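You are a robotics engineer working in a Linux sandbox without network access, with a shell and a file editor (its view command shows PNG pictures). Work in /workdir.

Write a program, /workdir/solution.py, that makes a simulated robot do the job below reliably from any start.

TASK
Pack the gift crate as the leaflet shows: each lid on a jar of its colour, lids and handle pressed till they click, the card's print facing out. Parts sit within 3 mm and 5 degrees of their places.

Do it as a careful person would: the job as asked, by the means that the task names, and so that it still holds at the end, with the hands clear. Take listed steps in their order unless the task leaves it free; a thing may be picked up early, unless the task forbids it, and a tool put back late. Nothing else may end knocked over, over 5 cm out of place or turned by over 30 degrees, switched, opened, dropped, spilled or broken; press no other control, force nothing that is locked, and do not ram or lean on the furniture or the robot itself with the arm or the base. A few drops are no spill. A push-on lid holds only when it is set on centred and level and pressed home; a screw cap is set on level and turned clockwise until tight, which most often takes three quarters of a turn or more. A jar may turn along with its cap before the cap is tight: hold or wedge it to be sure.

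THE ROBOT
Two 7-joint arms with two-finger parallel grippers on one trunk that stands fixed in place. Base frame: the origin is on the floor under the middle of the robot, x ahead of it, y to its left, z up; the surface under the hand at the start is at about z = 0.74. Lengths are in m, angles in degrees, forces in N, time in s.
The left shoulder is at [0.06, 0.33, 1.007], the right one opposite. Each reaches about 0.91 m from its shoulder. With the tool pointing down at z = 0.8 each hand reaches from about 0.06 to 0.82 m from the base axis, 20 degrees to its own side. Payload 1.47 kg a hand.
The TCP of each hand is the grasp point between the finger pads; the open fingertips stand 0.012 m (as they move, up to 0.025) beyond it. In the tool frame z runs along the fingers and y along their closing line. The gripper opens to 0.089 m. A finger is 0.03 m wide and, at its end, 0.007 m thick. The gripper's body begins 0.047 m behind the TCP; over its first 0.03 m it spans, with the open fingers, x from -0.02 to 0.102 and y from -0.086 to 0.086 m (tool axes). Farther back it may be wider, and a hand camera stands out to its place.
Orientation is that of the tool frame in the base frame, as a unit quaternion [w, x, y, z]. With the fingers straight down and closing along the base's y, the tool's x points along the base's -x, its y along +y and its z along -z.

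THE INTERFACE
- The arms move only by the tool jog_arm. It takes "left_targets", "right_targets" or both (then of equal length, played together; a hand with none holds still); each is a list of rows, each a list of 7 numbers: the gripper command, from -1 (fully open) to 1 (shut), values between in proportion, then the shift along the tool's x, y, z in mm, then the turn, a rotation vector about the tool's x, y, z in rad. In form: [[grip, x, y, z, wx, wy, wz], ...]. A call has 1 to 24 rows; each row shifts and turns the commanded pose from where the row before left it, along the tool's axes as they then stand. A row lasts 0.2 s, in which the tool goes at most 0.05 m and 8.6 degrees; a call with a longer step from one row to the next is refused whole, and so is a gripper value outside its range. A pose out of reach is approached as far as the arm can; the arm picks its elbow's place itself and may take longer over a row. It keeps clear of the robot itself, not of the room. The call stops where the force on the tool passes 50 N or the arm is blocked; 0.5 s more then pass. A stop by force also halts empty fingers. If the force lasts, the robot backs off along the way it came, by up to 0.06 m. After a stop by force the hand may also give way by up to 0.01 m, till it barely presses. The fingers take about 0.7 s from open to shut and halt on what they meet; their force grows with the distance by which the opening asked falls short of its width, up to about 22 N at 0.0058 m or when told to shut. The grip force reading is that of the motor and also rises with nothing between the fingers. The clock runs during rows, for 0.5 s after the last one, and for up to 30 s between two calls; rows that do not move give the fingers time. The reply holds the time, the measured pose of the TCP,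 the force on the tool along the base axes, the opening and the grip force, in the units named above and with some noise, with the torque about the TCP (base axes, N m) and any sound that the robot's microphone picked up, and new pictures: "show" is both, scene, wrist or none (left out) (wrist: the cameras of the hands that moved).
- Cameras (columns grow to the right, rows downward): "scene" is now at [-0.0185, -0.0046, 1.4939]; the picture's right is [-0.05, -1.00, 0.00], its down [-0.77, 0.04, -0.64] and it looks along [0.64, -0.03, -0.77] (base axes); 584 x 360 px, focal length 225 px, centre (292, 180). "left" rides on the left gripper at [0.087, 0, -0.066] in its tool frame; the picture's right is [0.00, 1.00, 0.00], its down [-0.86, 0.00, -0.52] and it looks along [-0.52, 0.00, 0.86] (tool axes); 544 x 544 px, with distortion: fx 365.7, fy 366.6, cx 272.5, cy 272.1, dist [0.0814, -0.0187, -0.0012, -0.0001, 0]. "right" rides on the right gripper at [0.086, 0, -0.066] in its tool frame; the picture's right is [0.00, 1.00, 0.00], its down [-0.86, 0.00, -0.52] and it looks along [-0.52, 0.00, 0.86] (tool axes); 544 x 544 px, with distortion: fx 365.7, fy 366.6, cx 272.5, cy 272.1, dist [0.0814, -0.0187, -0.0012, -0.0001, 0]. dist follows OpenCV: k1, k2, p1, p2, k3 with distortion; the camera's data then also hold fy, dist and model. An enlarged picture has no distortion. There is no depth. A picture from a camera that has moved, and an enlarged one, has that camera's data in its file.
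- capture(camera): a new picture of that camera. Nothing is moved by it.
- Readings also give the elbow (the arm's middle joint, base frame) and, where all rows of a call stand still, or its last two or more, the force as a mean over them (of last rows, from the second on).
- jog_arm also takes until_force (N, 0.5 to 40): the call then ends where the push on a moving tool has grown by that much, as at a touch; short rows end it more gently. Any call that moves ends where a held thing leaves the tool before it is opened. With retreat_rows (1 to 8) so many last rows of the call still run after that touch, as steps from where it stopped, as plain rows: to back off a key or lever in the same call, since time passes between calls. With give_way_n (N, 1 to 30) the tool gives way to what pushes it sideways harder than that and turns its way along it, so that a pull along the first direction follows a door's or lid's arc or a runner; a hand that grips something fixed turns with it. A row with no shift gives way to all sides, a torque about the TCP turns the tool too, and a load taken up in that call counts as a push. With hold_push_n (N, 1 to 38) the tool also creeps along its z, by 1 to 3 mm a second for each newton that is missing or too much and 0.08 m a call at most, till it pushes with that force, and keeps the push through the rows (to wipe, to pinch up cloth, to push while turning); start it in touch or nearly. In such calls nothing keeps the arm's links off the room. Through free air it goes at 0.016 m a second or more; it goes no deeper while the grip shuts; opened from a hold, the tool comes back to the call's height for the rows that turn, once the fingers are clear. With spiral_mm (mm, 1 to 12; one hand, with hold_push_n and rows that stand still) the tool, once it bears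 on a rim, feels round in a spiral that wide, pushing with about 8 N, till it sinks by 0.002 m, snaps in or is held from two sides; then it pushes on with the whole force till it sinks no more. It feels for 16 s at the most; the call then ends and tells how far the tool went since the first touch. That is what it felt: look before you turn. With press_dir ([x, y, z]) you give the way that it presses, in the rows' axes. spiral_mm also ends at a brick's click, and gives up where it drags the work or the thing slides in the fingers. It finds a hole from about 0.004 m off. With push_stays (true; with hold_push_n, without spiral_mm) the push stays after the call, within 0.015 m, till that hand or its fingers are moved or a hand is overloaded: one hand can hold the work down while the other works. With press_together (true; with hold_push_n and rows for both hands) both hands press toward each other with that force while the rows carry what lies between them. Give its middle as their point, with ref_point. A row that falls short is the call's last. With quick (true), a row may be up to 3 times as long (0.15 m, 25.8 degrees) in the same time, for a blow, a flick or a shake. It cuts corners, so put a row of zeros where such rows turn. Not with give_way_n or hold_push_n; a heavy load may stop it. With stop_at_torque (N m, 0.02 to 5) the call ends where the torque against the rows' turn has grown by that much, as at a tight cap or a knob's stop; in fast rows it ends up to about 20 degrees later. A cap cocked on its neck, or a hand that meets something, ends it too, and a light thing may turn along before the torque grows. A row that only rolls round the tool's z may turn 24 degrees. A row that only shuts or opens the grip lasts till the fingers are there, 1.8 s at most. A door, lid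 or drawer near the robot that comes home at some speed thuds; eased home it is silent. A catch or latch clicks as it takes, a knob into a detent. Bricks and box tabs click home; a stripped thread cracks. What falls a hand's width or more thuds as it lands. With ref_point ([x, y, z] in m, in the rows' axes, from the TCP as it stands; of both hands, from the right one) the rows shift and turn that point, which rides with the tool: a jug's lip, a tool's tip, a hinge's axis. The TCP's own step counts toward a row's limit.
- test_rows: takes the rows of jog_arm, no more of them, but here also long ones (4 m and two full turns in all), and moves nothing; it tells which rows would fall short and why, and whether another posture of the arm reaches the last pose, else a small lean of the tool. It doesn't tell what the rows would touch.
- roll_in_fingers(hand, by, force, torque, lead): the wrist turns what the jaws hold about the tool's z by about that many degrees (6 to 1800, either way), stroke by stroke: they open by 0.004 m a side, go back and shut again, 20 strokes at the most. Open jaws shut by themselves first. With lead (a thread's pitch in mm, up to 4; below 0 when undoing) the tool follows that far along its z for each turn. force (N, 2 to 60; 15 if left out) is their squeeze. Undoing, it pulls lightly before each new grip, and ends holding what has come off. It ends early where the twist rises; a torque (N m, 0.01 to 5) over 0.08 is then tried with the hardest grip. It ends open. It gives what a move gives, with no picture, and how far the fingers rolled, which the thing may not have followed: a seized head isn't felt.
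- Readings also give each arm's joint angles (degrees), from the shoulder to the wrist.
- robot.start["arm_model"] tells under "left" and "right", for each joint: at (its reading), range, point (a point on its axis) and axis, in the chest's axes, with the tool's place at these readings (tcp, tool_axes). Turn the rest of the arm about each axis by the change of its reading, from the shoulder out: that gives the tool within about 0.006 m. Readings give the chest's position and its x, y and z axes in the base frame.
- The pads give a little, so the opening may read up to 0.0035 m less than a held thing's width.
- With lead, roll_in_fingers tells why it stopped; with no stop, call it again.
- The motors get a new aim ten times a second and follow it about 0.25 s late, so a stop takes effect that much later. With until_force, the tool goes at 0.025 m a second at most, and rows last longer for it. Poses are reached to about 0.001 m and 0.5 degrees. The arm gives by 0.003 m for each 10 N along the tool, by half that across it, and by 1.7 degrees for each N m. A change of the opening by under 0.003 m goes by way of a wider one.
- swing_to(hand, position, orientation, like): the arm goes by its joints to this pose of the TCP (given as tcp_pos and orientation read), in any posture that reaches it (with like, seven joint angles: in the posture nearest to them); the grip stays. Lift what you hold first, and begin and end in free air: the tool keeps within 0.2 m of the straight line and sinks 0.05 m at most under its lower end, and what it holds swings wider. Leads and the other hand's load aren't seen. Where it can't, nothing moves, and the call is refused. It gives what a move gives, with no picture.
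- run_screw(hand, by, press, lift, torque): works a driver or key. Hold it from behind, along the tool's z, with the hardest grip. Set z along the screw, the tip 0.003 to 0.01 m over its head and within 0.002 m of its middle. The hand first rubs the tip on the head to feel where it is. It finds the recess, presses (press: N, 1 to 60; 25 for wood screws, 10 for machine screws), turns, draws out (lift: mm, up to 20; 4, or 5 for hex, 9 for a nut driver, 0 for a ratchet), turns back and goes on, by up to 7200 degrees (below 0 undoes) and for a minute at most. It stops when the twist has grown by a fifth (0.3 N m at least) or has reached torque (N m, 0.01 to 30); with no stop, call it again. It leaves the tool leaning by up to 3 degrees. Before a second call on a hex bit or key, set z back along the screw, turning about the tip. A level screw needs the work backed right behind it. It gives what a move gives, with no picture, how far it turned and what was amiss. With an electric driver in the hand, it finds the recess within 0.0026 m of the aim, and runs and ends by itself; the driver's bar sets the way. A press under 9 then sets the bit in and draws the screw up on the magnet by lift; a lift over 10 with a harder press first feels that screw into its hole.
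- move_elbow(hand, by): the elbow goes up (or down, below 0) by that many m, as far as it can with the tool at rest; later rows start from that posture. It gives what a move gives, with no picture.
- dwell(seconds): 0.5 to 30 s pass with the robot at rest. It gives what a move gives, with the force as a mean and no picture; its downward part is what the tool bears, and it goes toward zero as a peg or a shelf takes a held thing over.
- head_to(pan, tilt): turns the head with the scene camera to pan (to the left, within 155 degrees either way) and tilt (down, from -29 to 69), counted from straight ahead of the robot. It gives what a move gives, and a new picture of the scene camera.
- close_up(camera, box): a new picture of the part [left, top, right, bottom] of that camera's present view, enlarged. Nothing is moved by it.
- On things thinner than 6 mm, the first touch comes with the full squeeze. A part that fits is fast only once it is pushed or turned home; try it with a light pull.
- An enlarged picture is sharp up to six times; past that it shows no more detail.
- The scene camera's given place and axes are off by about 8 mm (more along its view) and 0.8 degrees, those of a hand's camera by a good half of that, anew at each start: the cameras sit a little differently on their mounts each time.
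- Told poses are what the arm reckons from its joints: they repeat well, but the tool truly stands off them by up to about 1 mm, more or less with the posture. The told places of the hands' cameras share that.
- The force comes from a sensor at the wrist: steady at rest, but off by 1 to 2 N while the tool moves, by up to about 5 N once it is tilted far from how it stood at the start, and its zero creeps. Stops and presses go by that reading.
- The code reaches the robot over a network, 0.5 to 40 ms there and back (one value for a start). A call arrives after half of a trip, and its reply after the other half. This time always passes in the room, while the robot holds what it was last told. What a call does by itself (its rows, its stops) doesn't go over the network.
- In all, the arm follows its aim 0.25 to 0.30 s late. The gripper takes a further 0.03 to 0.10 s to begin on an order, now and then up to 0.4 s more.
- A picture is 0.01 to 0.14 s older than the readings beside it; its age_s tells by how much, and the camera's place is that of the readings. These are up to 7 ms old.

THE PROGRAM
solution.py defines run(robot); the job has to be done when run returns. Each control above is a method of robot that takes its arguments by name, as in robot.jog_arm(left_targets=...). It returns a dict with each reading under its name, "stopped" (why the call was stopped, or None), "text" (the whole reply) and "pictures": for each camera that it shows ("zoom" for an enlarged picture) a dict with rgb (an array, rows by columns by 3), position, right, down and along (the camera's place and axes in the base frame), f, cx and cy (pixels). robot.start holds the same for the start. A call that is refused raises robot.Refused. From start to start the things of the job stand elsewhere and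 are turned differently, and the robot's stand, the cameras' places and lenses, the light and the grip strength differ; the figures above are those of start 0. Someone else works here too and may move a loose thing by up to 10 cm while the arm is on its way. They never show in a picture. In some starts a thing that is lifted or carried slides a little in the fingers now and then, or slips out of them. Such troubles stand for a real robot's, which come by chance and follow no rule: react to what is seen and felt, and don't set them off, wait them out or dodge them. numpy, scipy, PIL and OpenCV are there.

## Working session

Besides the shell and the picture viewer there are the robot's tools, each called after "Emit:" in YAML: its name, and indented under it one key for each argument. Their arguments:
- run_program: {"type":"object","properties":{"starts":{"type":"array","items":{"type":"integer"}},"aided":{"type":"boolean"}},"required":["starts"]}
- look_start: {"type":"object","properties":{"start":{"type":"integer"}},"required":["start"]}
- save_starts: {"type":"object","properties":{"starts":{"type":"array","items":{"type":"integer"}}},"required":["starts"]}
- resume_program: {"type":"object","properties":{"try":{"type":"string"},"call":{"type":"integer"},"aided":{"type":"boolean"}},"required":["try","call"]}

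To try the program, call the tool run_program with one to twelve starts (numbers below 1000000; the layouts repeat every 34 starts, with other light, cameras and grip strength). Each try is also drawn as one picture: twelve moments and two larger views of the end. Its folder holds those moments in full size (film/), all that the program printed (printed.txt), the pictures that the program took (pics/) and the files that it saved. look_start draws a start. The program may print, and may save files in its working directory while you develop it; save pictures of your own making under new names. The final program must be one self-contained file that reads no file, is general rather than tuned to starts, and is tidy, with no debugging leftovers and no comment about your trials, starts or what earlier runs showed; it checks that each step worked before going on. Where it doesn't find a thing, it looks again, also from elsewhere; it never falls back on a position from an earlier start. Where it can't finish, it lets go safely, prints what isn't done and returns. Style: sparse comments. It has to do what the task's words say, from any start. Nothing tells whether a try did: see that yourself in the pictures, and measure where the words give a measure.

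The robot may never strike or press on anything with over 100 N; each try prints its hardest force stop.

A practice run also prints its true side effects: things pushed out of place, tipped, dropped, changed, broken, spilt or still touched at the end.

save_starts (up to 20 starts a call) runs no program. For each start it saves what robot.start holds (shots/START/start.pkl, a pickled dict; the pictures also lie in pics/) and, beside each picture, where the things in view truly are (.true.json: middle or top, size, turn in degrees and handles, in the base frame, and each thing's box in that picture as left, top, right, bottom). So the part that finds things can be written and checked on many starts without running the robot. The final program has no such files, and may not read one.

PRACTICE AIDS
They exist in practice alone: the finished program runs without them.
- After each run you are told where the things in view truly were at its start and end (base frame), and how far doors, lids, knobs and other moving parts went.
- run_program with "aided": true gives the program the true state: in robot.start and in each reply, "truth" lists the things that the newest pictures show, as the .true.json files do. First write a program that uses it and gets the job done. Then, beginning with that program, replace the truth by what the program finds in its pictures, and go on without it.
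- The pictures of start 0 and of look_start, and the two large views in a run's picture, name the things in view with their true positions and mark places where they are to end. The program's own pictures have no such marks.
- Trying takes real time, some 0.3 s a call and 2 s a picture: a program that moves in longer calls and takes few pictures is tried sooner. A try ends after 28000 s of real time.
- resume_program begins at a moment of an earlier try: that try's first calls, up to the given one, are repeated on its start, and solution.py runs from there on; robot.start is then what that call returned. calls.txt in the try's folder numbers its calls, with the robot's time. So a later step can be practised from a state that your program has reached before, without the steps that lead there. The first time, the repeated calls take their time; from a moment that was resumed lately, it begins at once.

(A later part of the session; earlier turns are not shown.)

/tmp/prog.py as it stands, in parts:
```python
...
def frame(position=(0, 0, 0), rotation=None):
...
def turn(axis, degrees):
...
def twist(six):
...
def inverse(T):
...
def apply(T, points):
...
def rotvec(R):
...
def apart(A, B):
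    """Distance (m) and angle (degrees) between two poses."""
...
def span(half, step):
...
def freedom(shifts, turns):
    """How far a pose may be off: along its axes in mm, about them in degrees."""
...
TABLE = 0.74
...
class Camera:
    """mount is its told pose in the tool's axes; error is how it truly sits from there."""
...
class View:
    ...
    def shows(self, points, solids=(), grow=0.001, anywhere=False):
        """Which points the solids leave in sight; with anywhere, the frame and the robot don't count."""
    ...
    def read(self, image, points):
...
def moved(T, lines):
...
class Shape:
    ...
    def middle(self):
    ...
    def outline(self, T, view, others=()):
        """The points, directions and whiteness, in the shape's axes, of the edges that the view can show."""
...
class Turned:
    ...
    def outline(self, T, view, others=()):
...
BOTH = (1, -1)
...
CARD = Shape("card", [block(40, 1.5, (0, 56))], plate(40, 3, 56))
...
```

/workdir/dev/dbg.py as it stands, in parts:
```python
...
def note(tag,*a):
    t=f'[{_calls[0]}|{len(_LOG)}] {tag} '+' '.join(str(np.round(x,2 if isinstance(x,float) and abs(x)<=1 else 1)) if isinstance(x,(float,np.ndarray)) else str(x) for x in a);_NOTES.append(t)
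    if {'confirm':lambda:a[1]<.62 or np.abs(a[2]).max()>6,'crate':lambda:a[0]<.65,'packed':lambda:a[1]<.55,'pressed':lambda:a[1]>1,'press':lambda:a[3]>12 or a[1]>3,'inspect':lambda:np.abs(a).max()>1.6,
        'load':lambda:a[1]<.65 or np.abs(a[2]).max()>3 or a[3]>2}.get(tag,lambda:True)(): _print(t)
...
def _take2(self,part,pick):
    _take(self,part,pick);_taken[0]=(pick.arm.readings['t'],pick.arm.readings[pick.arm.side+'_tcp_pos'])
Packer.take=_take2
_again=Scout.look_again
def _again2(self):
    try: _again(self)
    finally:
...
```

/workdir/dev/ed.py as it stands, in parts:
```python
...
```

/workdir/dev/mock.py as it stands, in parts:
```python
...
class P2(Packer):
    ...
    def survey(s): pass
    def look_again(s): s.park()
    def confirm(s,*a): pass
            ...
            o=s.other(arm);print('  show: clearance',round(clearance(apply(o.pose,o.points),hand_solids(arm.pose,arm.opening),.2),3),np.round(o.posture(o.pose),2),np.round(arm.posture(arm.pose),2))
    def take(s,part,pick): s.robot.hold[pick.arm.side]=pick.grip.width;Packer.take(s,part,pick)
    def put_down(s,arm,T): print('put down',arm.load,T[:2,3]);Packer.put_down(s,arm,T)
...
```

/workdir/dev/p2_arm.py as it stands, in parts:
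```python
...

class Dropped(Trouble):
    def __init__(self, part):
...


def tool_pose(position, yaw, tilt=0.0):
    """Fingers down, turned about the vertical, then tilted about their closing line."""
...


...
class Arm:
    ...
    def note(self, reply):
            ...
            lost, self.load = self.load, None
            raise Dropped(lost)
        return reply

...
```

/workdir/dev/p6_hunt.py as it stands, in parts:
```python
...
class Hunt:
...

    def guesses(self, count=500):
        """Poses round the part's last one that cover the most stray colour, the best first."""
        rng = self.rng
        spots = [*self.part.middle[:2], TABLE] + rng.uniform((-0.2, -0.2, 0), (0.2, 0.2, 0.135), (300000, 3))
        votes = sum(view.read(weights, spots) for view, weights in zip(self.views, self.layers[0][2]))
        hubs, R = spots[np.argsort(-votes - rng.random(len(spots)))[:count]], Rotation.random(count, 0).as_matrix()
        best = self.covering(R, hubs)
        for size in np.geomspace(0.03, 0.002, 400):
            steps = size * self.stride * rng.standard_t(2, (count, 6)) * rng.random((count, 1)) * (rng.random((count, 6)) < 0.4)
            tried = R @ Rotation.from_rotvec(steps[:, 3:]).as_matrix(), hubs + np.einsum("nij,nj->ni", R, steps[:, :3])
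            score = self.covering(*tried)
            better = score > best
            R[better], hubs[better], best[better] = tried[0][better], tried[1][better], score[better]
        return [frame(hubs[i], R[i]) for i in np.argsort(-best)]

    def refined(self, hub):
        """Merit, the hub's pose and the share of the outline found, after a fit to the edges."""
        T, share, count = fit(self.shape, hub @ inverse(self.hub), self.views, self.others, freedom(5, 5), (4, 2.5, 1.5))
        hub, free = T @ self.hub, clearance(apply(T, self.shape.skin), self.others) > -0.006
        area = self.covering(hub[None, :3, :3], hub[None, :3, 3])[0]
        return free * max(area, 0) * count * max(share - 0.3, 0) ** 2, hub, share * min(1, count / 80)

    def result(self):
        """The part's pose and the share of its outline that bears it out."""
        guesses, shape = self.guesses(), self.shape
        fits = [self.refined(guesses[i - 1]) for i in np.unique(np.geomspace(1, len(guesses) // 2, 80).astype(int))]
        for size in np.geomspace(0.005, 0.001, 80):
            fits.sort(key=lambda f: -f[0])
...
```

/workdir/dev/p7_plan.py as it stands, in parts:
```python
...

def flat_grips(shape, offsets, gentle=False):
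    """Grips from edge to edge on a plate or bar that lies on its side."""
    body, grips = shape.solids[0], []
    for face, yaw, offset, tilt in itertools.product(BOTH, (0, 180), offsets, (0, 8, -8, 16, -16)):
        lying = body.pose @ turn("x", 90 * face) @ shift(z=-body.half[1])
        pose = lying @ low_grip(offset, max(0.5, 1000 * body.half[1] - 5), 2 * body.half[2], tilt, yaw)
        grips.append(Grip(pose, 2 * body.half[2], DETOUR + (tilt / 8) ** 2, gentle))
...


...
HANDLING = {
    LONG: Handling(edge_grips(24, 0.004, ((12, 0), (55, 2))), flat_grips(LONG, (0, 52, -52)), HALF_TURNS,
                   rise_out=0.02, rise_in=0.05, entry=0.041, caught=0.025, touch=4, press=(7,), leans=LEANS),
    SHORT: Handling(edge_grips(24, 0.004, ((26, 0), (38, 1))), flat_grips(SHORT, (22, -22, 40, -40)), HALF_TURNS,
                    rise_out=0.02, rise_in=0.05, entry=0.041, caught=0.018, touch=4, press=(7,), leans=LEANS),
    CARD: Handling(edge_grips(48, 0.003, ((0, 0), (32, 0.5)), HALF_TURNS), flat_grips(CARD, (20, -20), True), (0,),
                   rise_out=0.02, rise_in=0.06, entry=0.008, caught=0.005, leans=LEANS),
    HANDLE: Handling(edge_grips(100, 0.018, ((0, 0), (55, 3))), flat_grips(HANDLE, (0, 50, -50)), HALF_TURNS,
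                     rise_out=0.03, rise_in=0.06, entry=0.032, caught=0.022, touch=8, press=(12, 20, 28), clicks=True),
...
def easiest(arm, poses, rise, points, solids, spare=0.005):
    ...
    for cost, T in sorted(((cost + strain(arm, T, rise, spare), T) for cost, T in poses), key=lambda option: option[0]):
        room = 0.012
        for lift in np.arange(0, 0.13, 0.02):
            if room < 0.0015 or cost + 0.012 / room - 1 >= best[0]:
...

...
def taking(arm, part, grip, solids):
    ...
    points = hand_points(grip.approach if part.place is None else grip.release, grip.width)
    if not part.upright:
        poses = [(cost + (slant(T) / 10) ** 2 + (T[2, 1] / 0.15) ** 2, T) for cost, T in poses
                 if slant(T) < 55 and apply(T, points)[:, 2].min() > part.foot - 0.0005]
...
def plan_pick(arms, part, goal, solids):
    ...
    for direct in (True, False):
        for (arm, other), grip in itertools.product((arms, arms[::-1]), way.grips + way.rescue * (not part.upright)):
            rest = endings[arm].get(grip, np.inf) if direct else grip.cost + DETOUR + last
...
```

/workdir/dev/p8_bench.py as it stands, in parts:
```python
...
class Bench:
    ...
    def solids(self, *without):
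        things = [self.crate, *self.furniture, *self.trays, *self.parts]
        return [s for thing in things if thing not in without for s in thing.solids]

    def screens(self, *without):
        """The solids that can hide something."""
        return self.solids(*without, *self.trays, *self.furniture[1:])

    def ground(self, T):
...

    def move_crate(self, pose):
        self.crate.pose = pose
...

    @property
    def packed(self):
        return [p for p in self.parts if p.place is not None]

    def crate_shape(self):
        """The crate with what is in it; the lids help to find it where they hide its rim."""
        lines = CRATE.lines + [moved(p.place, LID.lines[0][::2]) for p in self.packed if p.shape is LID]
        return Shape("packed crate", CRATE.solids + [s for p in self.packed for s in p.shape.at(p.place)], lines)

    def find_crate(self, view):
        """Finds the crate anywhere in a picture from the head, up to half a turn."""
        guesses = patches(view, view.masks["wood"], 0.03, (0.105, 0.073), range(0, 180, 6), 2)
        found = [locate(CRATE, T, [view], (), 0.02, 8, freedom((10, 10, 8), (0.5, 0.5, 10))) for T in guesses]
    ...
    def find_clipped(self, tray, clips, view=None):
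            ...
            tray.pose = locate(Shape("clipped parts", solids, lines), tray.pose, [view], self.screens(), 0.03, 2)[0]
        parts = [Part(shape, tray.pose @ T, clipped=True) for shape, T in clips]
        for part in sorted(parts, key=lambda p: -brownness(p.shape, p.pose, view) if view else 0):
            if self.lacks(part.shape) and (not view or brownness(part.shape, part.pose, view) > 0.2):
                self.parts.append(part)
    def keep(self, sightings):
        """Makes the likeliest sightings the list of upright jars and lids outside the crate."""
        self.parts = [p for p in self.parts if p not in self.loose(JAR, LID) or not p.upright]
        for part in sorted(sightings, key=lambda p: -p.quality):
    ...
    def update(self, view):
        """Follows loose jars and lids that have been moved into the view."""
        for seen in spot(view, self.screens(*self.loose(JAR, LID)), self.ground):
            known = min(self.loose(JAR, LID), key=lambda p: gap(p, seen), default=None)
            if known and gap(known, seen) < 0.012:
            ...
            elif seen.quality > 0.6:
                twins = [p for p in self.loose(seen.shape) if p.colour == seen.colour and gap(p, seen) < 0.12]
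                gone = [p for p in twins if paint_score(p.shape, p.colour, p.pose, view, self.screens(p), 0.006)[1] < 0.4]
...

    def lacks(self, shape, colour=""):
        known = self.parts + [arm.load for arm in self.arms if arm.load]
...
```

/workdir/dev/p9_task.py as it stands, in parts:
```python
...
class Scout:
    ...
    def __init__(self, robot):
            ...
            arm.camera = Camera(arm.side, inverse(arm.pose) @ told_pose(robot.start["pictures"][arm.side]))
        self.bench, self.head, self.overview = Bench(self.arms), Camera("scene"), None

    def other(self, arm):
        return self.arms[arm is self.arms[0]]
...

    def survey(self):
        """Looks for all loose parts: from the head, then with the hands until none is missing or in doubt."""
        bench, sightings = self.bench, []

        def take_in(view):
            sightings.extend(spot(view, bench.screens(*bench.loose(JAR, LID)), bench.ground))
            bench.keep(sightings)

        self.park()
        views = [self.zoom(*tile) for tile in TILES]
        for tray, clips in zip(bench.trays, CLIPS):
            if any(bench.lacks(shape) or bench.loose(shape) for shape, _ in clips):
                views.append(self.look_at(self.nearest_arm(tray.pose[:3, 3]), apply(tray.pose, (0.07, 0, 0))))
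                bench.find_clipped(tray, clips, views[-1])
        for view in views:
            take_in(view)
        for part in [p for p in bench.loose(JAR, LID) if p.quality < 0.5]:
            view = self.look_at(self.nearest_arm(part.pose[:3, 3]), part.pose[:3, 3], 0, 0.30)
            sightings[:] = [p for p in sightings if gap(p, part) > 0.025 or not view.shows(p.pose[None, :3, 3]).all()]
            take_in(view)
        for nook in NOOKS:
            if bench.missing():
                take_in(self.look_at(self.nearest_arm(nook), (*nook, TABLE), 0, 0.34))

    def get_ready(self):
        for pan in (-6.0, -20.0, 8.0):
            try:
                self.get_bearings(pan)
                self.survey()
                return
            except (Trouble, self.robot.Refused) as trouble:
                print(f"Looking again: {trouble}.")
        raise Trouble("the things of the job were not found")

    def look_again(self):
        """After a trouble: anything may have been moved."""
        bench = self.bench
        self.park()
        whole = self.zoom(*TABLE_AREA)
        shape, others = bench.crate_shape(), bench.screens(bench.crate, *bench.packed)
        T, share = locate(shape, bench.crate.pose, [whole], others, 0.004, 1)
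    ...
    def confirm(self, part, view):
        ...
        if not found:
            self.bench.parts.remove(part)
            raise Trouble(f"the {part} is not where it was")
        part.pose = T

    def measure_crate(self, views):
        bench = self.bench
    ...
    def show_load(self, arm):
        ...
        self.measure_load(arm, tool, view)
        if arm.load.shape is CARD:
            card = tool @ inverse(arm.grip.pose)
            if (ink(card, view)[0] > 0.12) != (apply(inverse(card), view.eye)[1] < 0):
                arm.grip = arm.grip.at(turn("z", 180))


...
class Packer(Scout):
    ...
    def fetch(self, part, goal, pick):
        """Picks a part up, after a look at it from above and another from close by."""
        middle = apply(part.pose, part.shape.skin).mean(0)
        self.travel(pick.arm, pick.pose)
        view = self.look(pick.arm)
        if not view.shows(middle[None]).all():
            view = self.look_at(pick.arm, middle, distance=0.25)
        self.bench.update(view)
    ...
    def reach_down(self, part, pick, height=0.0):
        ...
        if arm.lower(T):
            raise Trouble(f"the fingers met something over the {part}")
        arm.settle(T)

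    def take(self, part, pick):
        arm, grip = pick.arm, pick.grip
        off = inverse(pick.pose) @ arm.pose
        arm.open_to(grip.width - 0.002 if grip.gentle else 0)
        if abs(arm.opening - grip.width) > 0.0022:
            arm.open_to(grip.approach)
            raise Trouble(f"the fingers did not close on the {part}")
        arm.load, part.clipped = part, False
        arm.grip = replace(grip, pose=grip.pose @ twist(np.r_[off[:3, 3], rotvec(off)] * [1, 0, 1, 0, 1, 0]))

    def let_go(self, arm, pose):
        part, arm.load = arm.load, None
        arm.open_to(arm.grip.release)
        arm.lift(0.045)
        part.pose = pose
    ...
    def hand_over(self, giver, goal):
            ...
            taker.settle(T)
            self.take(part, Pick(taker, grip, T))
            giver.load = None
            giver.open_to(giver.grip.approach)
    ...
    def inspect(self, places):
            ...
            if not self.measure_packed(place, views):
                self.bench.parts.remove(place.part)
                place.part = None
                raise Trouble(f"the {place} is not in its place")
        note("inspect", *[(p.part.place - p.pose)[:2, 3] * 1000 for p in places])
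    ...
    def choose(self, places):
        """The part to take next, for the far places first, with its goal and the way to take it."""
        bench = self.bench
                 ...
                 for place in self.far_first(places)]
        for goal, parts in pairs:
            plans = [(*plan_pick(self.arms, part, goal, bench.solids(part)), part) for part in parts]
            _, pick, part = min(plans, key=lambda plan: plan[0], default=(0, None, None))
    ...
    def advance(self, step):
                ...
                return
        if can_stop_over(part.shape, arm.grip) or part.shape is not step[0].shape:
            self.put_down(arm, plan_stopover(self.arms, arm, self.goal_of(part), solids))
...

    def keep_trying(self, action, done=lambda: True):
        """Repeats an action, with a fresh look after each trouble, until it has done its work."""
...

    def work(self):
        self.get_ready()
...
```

View /workdir/pics/m.png

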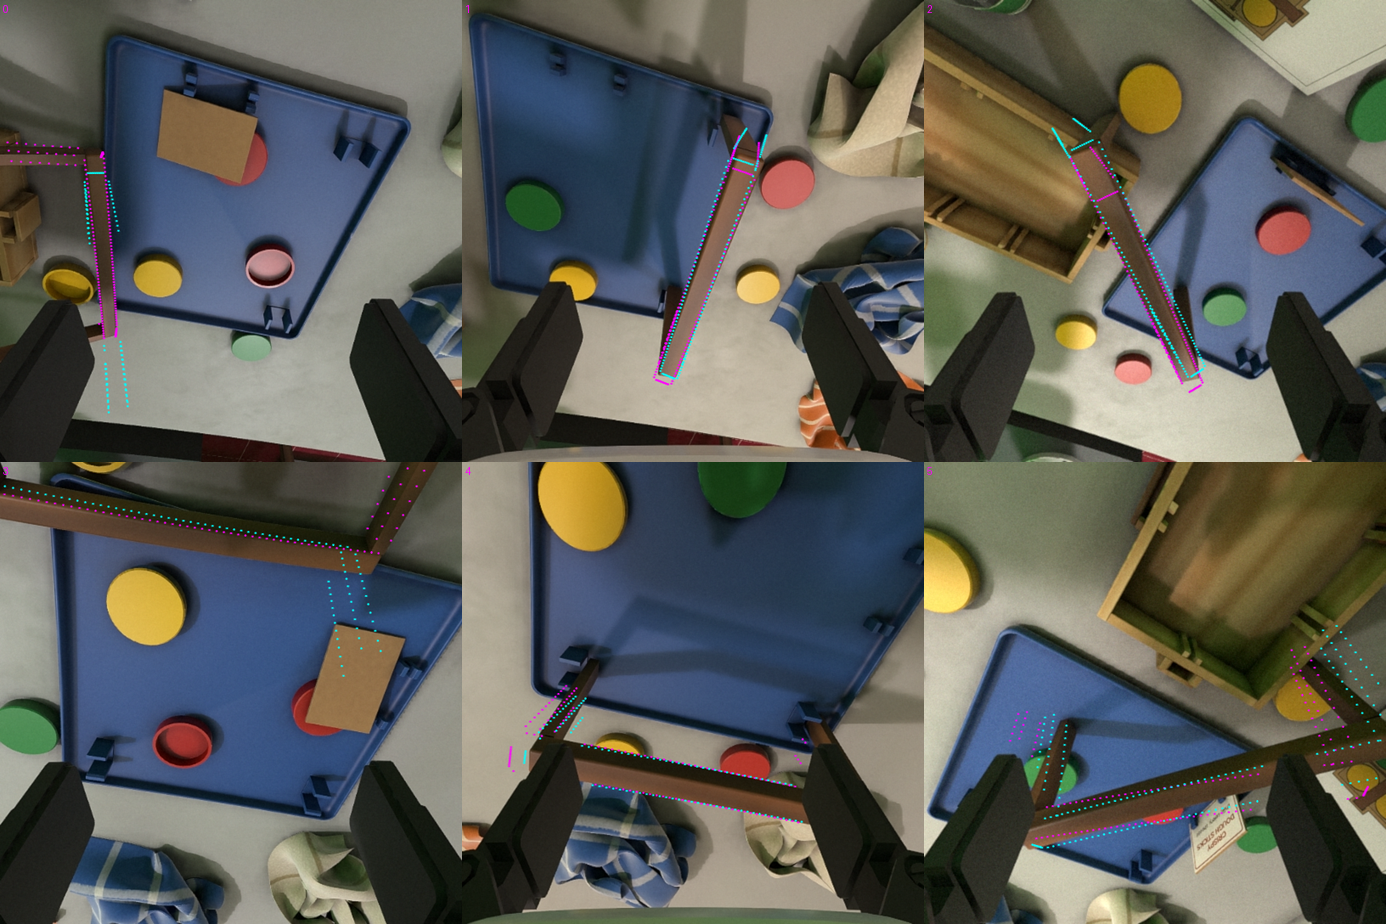

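```bash
cd /workdir/dev; python - <<'E'
from ed import *
span_('p6_hunt.py','        hubs, R = spots[','            steps = size','''        hubs = spots[np.argsort(-votes - rng.random(len(spots)))[:count]]
        resting = np.c_[rng.choice((0, 0, 90, -90, 180), count), 0 * hubs[:, 0], rng.uniform(0, 360, count)]
        R = Rotation.from_euler("xyz", resting + rng.choice((1, 30), (count, 1)) * rng.normal(size=(count, 3)), True).as_matrix()
        best = self.covering(R, hubs)
        for i, size in enumerate(np.geomspace(0.02, 0.002, 400)):
            if i % 80 == 79:
                fittest = np.tile(np.argsort(-best)[:count // 2], 2)
                R, hubs, best = R[fittest], hubs[fittest], best[fittest]
''')
sub('p6_hunt.py','''np.geomspace(1, len(guesses) // 2, 80)''','''np.geomspace(1, len(guesses), 80)''')
E
python t15.py jar,lid 020_start2 020_start3 020_start5 020_start6 | awk '{printf "%s %s %s %s %s | ", $2,$4,$6,$8,$(NF-4)}' & python t15.py divider,card,handle 020_start2 020_start3 020_start5 020_start6 > /tmp/o2; wait; echo; cat /tmp/o2
```

```text
12 jar 0.88 90 90) | 16 lid 0.90 158 164) | 20 jar 0.92 90 90) | 24 lid 0.93 2 164) | 28 jar 0.81 89 90) | 32 lid 0.92 177 180) | 12 jar 0.92 90 90) | 16 lid 0.94 14 17) | 20 jar 0.95 0 0) | 24 lid 0.90 1 0) | 28 jar 0.45 20 0) | 32 lid 0.92 2 0) | 14 lid 0.87 3 0) | 18 jar 0.89 90 90) | 22 lid 0.91 3 0) | 26 jar 0.93 90 90) | 30 lid 0.87 3 0) | 12 jar 0.95 45 45) | 16 lid 0.96 3 0) | 20 jar 0.92 91 91) | 24 lid 0.80 1 0) | 28 jar 1.00 79 79) | 32 lid 0.89 2 0) | 
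020_start2 35 long divider share 0.93 tilt 51 (array([ 0.8, -0.6,  0.3]), 51) 8s 35 area 86
020_start2 38 short divider share 0.73 tilt 109 (array([ -6.8, -31.5,  -1.8]), 65) 7s 8 area 70
020_start2 41 card share 0.97 tilt 91 (array([ 0.4, -0.4,  0.9]), 89) 7s 19 area 46
020_start2 44 handle share 0.81 tilt 103 None 10s 0 area 45
020_start5 33 long divider share 0.88 tilt 0 (array([ 0.7, -0.8,  2. ]), 0) 8s 0 area 31
020_start5 36 short divider share 0.92 tilt 4 (array([-0.1, -0. ,  0.8]), 4) 7s 25 area 27
020_start5 39 card share 0.50 tilt 98 (array([-116.7,   86.1,  -52.1]), 0) 7s 19 area 25
020_start5 42 handle share 0.92 tilt 1 None 10s 0 area 38
020_start6 35 long divider share 0.99 tilt 91 (array([ 0.1, -0.6, -0. ]), 91) 8s 62 area 119
020_start6 38 short divider share 0.83 tilt 88 (array([ 0.5,  0.3, -0.2]), 89) 7s 31 area 82
020_start6 41 card share 0.95 tilt 0 (array([-1.6,  1.7,  0.8]), 0) 7s 3 area 11
020_start6 44 handle share 0.56 tilt 21 None 11s 0 area 23
```

```bash
cd /workdir/dev; python - <<'E'
from ed import *
span_('p6_hunt.py','    def guesses','    def refined','''    def guesses(self, count=500):
        """Poses round the part's last one that cover much stray colour; they get fewer and better."""
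        rng = self.rng
        spots = [*self.part.middle[:2], TABLE] + rng.uniform((-0.2, -0.2, 0), (0.2, 0.2, 0.135), (300000, 3))
        votes = sum(view.read(weights, spots) for view, weights in zip(self.views, self.layers[0][2]))
        hubs = spots[np.argsort(-votes - rng.random(len(spots)))[:count]]
        resting = np.c_[rng.choice((0, 0, 90, -90, 180), count), np.zeros(count), rng.uniform(0, 360, count)]
        R = Rotation.from_euler("xyz", resting + rng.choice((1, 30), (count, 1)) * rng.normal(size=(count, 3)), True).as_matrix()
        best = self.covering(R, hubs)
        for sizes in np.geomspace(0.02, 0.003, 600).reshape(4, -1):
            for size in sizes:
                steps = size * self.stride * rng.standard_t(2, (count, 6)) * rng.random((count, 1)) * (rng.random((count, 6)) < 0.4)
                tried = R @ Rotation.from_rotvec(steps[:, 3:]).as_matrix(), hubs + np.einsum("nij,nj->ni", R, steps[:, :3])
                score = self.covering(*tried)
                better = score > best
                R[better], hubs[better], best[better] = tried[0][better], tried[1][better], score[better]
            fittest = np.tile(np.argsort(-best)[:count // 2], 2)
            R, hubs, best = R[fittest], hubs[fittest], best[fittest]
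            yield from (frame(hubs[i], R[i]) for i in range(0, count // 2, 5))

''')
span_('p6_hunt.py','        guesses, shape = self.guesses()','        for size in np.geomspace(0.005','''        shape, fits = self.shape, [self.refined(hub) for hub in self.guesses()]
''')
# troubles
span_('p2_arm.py','class Dropped','def tool_pose','''class Lost(Trouble):
    """A part has to be looked for."""

    def __init__(self, part, why):
        super().__init__(f"the {part} {why}")
        self.part = part


''')
sub('p2_arm.py','raise Dropped(lost)','raise Lost(lost, "slipped out of the fingers")')
# planner
sub('p7_plan.py','''        room = 0.012
        for lift''','''        room = 0.012 * (apply(T, points[points[:, 2] < -0.045])[:, 2].min() > TABLE + 0.01)
        for lift''')
sub('p7_plan.py','''    if not part.upright:
        poses = [(cost + (slant(T) / 10)''','''    if part.astray:
        poses = [(cost + (slant(T) / 10)''')
sub('p7_plan.py','way.rescue * (not part.upright)','way.rescue * part.astray')
sub('p7_plan.py','''def flat_grips(shape, offsets, gentle=False):
    """Grips from edge to edge on a plate or bar that lies on its side."""
    body, grips = shape.solids[0], []
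''','''def flat_grips(shape, offsets, gentle=False):
    """Grips on a plate or bar that stands on its head, and from edge to edge on one that lies on its side."""
    body = shape.solids[0]
    upright = edge_grips(1000 * (body.pose[2, 3] + body.half[2]) - 14, 2 * body.half[1], [(x, DETOUR) for x in offsets[::2]], HALF_TURNS)
    grips = [grip.at(body.pose @ turn("y", 180) @ inverse(body.pose)) for grip in upright if shape is not HANDLE]
''')
sub('p7_plan.py','flat_grips(LONG, (0, 52, -52))','flat_grips(LONG, (0, 52, 70))')
sub('p7_plan.py','flat_grips(SHORT, (22, -22, 40, -40))','flat_grips(SHORT, (20, 40))')
sub('p7_plan.py','flat_grips(CARD, (20, -20), True)','flat_grips(CARD, (0, 22), True)')
sub('p7_plan.py','flat_grips(HANDLE, (0, 50, -50))','flat_grips(HANDLE, (0, 50))')
sub('p7_plan.py','for x in offsets[::2]]','for x in offsets]')
sub('p7_plan.py','itertools.product(BOTH, (0, 180), offsets, (0, 8, -8, 16, -16))','itertools.product(BOTH, HALF_TURNS, sorted({*offsets, *(-x for x in offsets)}), (0, 10, -10, 20, -20))')
# bench
sub('p8_bench.py','''        """Makes the likeliest sightings the list of upright jars and lids outside the crate."""
        self.parts = [p for p in self.parts if p not in self.loose(JAR, LID) or not p.upright]''','''        """Makes the likeliest sightings the list of standing jars and lids."""
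        self.parts = [p for p in self.parts if p not in self.standing]''')
sub('p8_bench.py','''    def move_crate(''','''    @property
    def standing(self):
        return [p for p in self.loose(JAR, LID) if not p.astray]

    def move_crate(''')
sub('p8_bench.py','''self.screens(*self.loose(JAR, LID)), self.ground):
            known = min(self.loose(JAR, LID), key''','''self.screens(*self.standing), self.ground):
            known = min(self.standing, key''')
sub('p8_bench.py','twins = [p for p in self.loose(seen.shape) if p.colour == seen.colour and gap(p, seen) < 0.12]','twins = [p for p in self.standing if str(p) == str(seen) and gap(p, seen) < 0.12]')
sub('p8_bench.py','''        parts = [Part(shape, tray.pose @ T, clipped=True) for shape, T in clips]
''','''        parts = [Part(shape, tray.pose @ T, clipped=True) for shape, T in clips]
        parts = [part for part in parts if all(gap(part, p) > 0.02 for p in self.loose(part.shape))]
''')
sub('p8_bench.py','''    def lacks(''','''    @property
    def things(self):
        """What can hide a part or be mistaken for it."""
        return [self.crate, self.furniture[0], *self.parts]

    def add_found(self, part):
        grounded = self.ground(part.pose)
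        part.astray = not part.shape.side or part.pose[2, 2] < 0.994 or abs(part.pose[2, 3] - grounded[2, 3]) > 0.003
        part.pose = part.pose if part.astray else grounded
        self.parts.append(part)

    def lacks(''')
sub('p8_bench.py','''        return self.solids(*without, *self.trays, *self.furniture[1:])
''','''        return [s for thing in self.things if thing not in without for s in thing.solids]
''')
sub('p8_bench.py','''    def screens(self, *without):
        """The solids that can hide something."""
''','''    @property
    def things(self):
        """What can hide a part or be mistaken for it."""
        return [self.crate, *self.furniture[:1], *self.parts]

    def screens(self, *without):
''')
sub('p8_bench.py','''    @property
    def things(self):
        """What can hide a part or be mistaken for it."""
        return [self.crate, self.furniture[0], *self.parts]

''','')
sub('p8_bench.py','''        things = [self.crate, *self.furniture, *self.trays, *self.parts]
        return [s for thing in things if thing not in without for s in thing.solids]''','''        return [s for thing in self.things + self.trays + self.furniture[1:] if thing not in without for s in thing.solids]''')
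# scout
sub('p9_task.py','''Bench(self.arms), Camera("scene"), None
''','''Bench(self.arms), Camera("scene"), None
        self.lost = []
''')
span_('p9_task.py','    def survey','    def get_ready','''    def survey(self):
        """Looks for all loose parts: from the head, then with the hands until none is missing or in doubt."""
        bench, sightings = self.bench, []

        def take_in(view):
            sightings.extend(spot(view, bench.screens(*bench.standing), bench.ground))
            bench.keep(sightings)

        self.park()
        tiles = [self.zoom(*tile) for tile in TILES]
        views = list(tiles)
        for tray, clips in zip(bench.trays, CLIPS):
            if any(bench.lacks(shape) or bench.loose(shape) for shape, _ in clips):
                views.append(self.look_at(self.nearest_arm(tray.pose[:3, 3]), apply(tray.pose, (0.07, 0, 0))))
                bench.find_clipped(tray, clips, views[-1])
        for view in views:
            take_in(view)
        for part in [p for p in bench.standing if p.quality < 0.5]:
            view = self.look_at(self.nearest_arm(part.pose[:3, 3]), part.pose[:3, 3], 0, 0.30)
            sightings[:] = [p for p in sightings if gap(p, part) > 0.025 or not view.shows(p.pose[None, :3, 3]).all()]
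            take_in(view)
        for nook in NOOKS:
            if bench.missing():
                views.append(self.look_at(self.nearest_arm(nook), (*nook, TABLE), 0, 0.34))
                take_in(views[-1])
        for shape, colour in bench.missing():
            for T in bench.clues(shape, colour, views, self.lost):
                if bench.lacks(shape, colour):
                    self.hunt(Part(shape, T, colour))

    def hunt(self, part):
        """Looks from three sides for a part that may lie in any way round its last pose."""
        for _ in range(2):
            target = np.array([*part.middle[:2], TABLE + 0.03])
            views = [self.look_at(self.nearest_arm(target), target, roll, 0.42 if part.shape is HANDLE else 0.33)
                     for roll in (-110, 0, 110)]
            T, share = Hunt(part, views, self.bench.things).result()
            note("hunt", part, share, apply(T, part.shape.middle) * 1000, np.degrees(np.arccos(T[2, 2])))
            if share < 0.5:
                return
            part = Part(part.shape, T, part.colour)
            if np.linalg.norm((part.middle - target)[:2]) < 0.07:
                break
        if share > 0.68:
            self.bench.add_found(part)

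''')
sub('p8_bench.py','''    def add_found(''','''    def clues(self, shape, colour, views, lost):
        """Where a missing part may lie: where one like it was lost, or where its colour shows without a reason."""
        poses = [p.pose for p in lost[::-1] if p.shape is shape and p.colour == colour][:1]
        for view in views:
            stray = stray_colour(view, coats(shape, colour)[0][1], self.things) > 0
            for T in patches(view, stray, 0.015, (0.02, 0.02), count=1, least=0.3):
                if all(apart(T, U)[0] > 0.15 for U in poses):
                    poses.append(T)
        return poses[:4]

    def add_found(''')
span_('p9_task.py','    def look_again','    def measure_crate','''    def look_again(self, lost):
        """After a trouble: anything may have been moved."""
        bench = self.bench
        for arm in self.arms:
            if not arm.load and arm.command > 0.99:
                arm.open_to(arm.grip.release if arm.grip else 0.01)
        self.park()
        whole = self.zoom(*TABLE_AREA)
        shape, others = bench.crate_shape(), bench.screens(bench.crate, *bench.packed)
        T, share = locate(shape, bench.crate.pose, [whole], others, 0.004, 1)
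        if share < 0.7:
            T, share = max((T, share), locate(shape, bench.crate.pose, [whole], (), 0.12, 40), key=lambda f: f[1])
        bench.move_crate(T)
        if lost:
            self.hunt(lost)
        self.survey()

    def confirm(self, part, view):
        """Measures a loose part from close by, if the view shows enough of it."""
        shape, others = part.shape, self.bench.screens(part)
        if len(shape.outline(part.pose, view, others)[0]) < 30:
            return
        if part.astray:
            T, share = part.pose, fit(shape, part.pose, [view], others, freedom(1, 1))[1]
            found = share > 0.45
        elif shape.side:
            T, share = locate(shape, part.pose, [view], others, 0.008)
            found = share > 0.65 or share > 0.5 and paint_score(shape, part.colour, T, view, others)[1] > 0.1
            found = found and right_way_round(shape, T @ UPSIDE_DOWN, [view], others) <= 0
            T = frame(T[:3, 3], part.pose[:3, :3])
        else:
            T = search(shape, part.pose, [view], others, 0, 0.004, 0, span(1, 0.5))[0]
            T, share, _ = fit(shape, T, [view], others, freedom((0.5, 10, 0.1), (0.02, 0.02, 10)))
            found = share > 0.5 and brownness(shape, T, view) > 0.2
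        note("confirm", part, share, (T - part.pose)[:2, 3] * 1000)
        if not found:
            raise Lost(part, "is not where it was")
        part.pose = T

''')
sub('p9_task.py','''        if arm.load.shape is CARD:
            card = tool @ inverse(arm.grip.pose)
            if (ink(card, view)[0] > 0.12) != (apply(inverse(card), view.eye)[1] < 0):
                arm.grip = arm.grip.at(turn("z", 180))
''','''        if arm.load.shape is CARD and right_way_round(CARD, tool @ inverse(arm.grip.pose), [view], ()) < 0:
            note("card flipped")
            arm.grip = arm.grip.at(turn("z", 180))
''')
sub('p9_task.py','''        middle = apply(part.pose, part.shape.skin).mean(0)
''','')
sub('p9_task.py','''view.shows(middle[None]).all():
            view = self.look_at(pick.arm, middle, distance=0.25)''','''view.shows(part.middle[None]).all():
            view = self.look_at(pick.arm, part.middle, distance=0.25)''')
sub('p9_task.py','''            raise Trouble(f"the fingers met something over the {part}")''','''            raise Lost(part, "could not be reached with the fingers") if part.place is None else Trouble("the fingers met something")''')
sub('p9_task.py','''        self.bench.parts.remove(part)
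        self.take(part, pick)
''','''        if not self.take(part, pick):
            raise Lost(part, "was not between the fingers")
        self.bench.parts.remove(part)
''')
span_('p9_task.py','    def take','    def let_go','''    def take(self, part, pick):
        """Shuts the fingers; returns whether they hold the part."""
        arm, grip = pick.arm, pick.grip
        off = inverse(pick.pose) @ arm.pose
        arm.open_to(grip.width - 0.002 if grip.gentle else 0)
        note("take", part, (arm.opening - grip.width) * 1000)
        if abs(arm.opening - grip.width) > (0.0014 if grip.gentle else 0.0022):
            arm.open_to(grip.approach)
            return False
        arm.load, part.clipped, part.astray = part, False, False
        arm.grip = replace(grip, pose=grip.pose @ twist(np.r_[off[:3, 3], rotvec(off)] * [1, 0, 1, 0, 1, 0]))
        return True

''')
sub('p9_task.py','''            self.take(part, Pick(taker, grip, T))
''','''            if not self.take(part, Pick(taker, grip, T)):
                raise Trouble(f"the other hand did not get hold of the {part}")
''')
sub('p9_task.py','''                self.bench.parts.remove(place.part)
                place.part = None
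                raise Trouble(f"the {place} is not in its place")''','''                raise Lost(place.part, "is not in its place")''')
sub('p9_task.py','''        for goal, parts in pairs:
            plans = [(*plan_pick(self.arms, part, goal, bench.solids(part)), part) for part in parts]''','''        for goal, parts in [(goal, [p for p in parts if p.astray]) for goal, parts in pairs] + pairs:
            plans = [(*plan_pick(self.arms, part, goal, bench.solids(part)), part) for part in parts]''')
sub('p9_task.py','''        """The part to take next, for the far places first, with its goal and the way to take it."""''','''        """The part to take next, with its goal and the way to take it: fallen parts first, and the far places."""''')
sub('p9_task.py','''        if can_stop_over(part.shape, arm.grip) or part.shape is not step[0].shape:''','''        if can_stop_over(part.shape, arm.grip) or part.shape is not step[0].shape and slant(arm.grip.pose) < 70:''')
span_('p9_task.py','    def keep_trying','    def work','''    def forget(self, part):
        self.lost.append(part)
        self.bench.parts = [p for p in self.bench.parts if p is not part]
        for place in self.places:
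            place.part = None if place.part is part else place.part

    def keep_trying(self, action, done=lambda: True):
        """Repeats an action, with a fresh look after each trouble, until it has done its work."""
        troubled, lost = False, None
        for _ in range(TRIES):
            try:
                if troubled:
                    self.look_again(lost)
                troubled = False
                action()
                if done():
                    return
            except (Trouble, self.robot.Refused) as trouble:
                print(f"Trying again: {trouble}.")
                troubled, lost = True, getattr(trouble, "part", None)
                if lost:
                    self.forget(lost)
        raise Trouble("too many tries")

''')
sub('dbg.py',"    _take(self,part,pick);_taken[0]=(pick.arm.readings['t'],pick.arm.readings[pick.arm.side+'_tcp_pos'])","    r=_take(self,part,pick);_taken[0]=(pick.arm.readings['t'],pick.arm.readings[pick.arm.side+'_tcp_pos']);return r")
sub('dbg.py',"def _again2(self):\n    try: _again(self)","def _again2(self,lost):\n    try: _again(self,lost)")
sub('dbg.py',"'crate':lambda","'take':lambda:abs(a[1])>1,'crate':lambda")
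sub('mock.py',"def look_again(s): s.park()","def look_again(s,lost): s.park()")
sub('mock.py',";Packer.take(s,part,pick)",";return Packer.take(s,part,pick)")
E
cat > t16.py <<'E'
# plan rescues for the parts found in the drop experiment
from mock import *
for n in sys.argv[2:]:
    L=runlog(n)
    for i,e in enumerate(L):
        if e['tag']=='drop' and L[i-1]['tag']!='drop' and any(k in e['dropped'][0] for k in sys.argv[1].split(',')):
            V=[view_of(x) for x in L[i:i+2]];B=bench_of(e);sh,col,at=e['dropped'];B.furniture=B.furniture[:2];B.trays=[Part(s,p.pose) for s,p in zip(TRAYS,B.trays)]
            f=f'/tmp/h_{n}_{i}.pkl'
            if not os.path.exists(f): pickle.dump(Hunt(Part(SH[sh],at,col),V,B.things).result(),open(f,'wb'))
            T,share=pickle.load(open(f,'rb'));part=Part(SH[sh],T,col)
            if share<.68: print(n,i,part,'not found',round(share,2));continue
            B.add_found(part)
            if not part.astray: continue
            pk=Packer(Mock());pk.bench=B;B.arms=pk.arms;t0=time.time()
            c,pick=plan_pick(pk.arms,part,pk.goal_of(part),B.solids(part))
            print(n,i,part,f'{share:.2f} tilt {np.degrees(np.arccos(T[2,2])):.0f}',part.middle.round(2),f'cost {c:.0f}',pick and (pick.arm.side,f'slant {slant(pick.pose):.0f} grip {slant(pick.grip.pose):.0f}',pick.grip.width),f'{time.time()-t0:.0f}s',flush=True)
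E
(timeout 570 python t16.py jar,lid 020_start2 020_start3 020_start5 020_start6 > /tmp/o1 2>&1 &  timeout 570 python t16.py divider,card,handle 020_start2 020_start3 020_start5 020_start6 > /tmp/o2 2>&1; wait); cat /tmp/o1 /tmp/o2
```

```text
Traceback (most recent call last):
  File "/workdir/dev/t16.py", line 15, in <module>
    c,pick=plan_pick(pk.arms,part,pk.goal_of(part),B.solids(part))
           ~~~~~~~~~^^^^^^^^^^^^^^^^^^^^^^^^^^^^^^^^^^^^^^^^^^^^^^
  File "/tmp/prog.py", line 1265, in plan_pick
    for (arm, other), grip in itertools.product((arms, arms[::-1]), way.grips + way.rescue * part.astray):
                                                                                ~~~~~~~~~~~^~~~~~~~~~~~~
TypeError: can't multiply sequence by non-int of type 'numpy.bool'
020_start2 35 long divider 0.87 tilt 51 [0.73 0.08 0.77] cost 54 ('right', 'slant 51 grip 0', 0.004) 1s
020_start2 38 short divider 0.74 tilt 71 [0.73 0.09 0.77] cost inf None 0s
020_start2 41 card 0.96 tilt 91 [ 0.74 -0.35  0.76] cost 27 ('right', 'slant 5 grip 90', np.float64(0.056)) 1s
020_start2 44 handle 0.84 tilt 102 [ 0.6  -0.22  0.78] cost 31 ('right', 'slant 12 grip 90', np.float64(0.011999999999999997)) 6s
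020_start5 33 long divider 0.89 tilt 0 [0.78 0.27 0.77] cost 4 ('left', 'slant 4 grip 0', 0.004) 0s
020_start5 36 short divider 0.92 tilt 4 [0.7  0.18 0.78] cost 1 ('left', 'slant 4 grip 0', 0.004) 0s
020_start5 39 card not found 0.48
020_start5 42 handle 0.69 tilt 12 [ 0.66 -0.39  0.8 ] cost 4 ('right', 'slant 12 grip 0', 0.018) 0s
020_start6 35 long divider 0.99 tilt 91 [0.74 0.23 0.76] cost 26 ('left', 'slant 3 grip 90', np.float64(0.04)) 3s
020_start6 38 short divider 0.82 tilt 89 [0.63 0.14 0.75] cost inf None 1s
020_start6 41 card 0.95 tilt 0 [ 0.73 -0.3   0.77] cost 1 ('right', 'slant 0 grip 0', 0.003) 0s
020_start6 44 handle 0.90 tilt 1 [ 0.62 -0.2   0.8 ] cost 1 ('right', 'slant 1 grip 0', 0.018) 0sTraceback (most recent call last):
  File "<stdin>", line 231, in <module>
  File "/workdir/dev/ed.py", line 4, in span_
    s=open(f).read();assert s.count(a)==1,(f,s.count(a),a);i=s.index(a);j=s.index(z,i+len(a)) if z else len(s);open(f,'w').write(s[:i]+b+s[j:])
                            ^^^^^^^^^^^^^
AssertionError: ('p9_task.py', 2, '    def take')
```

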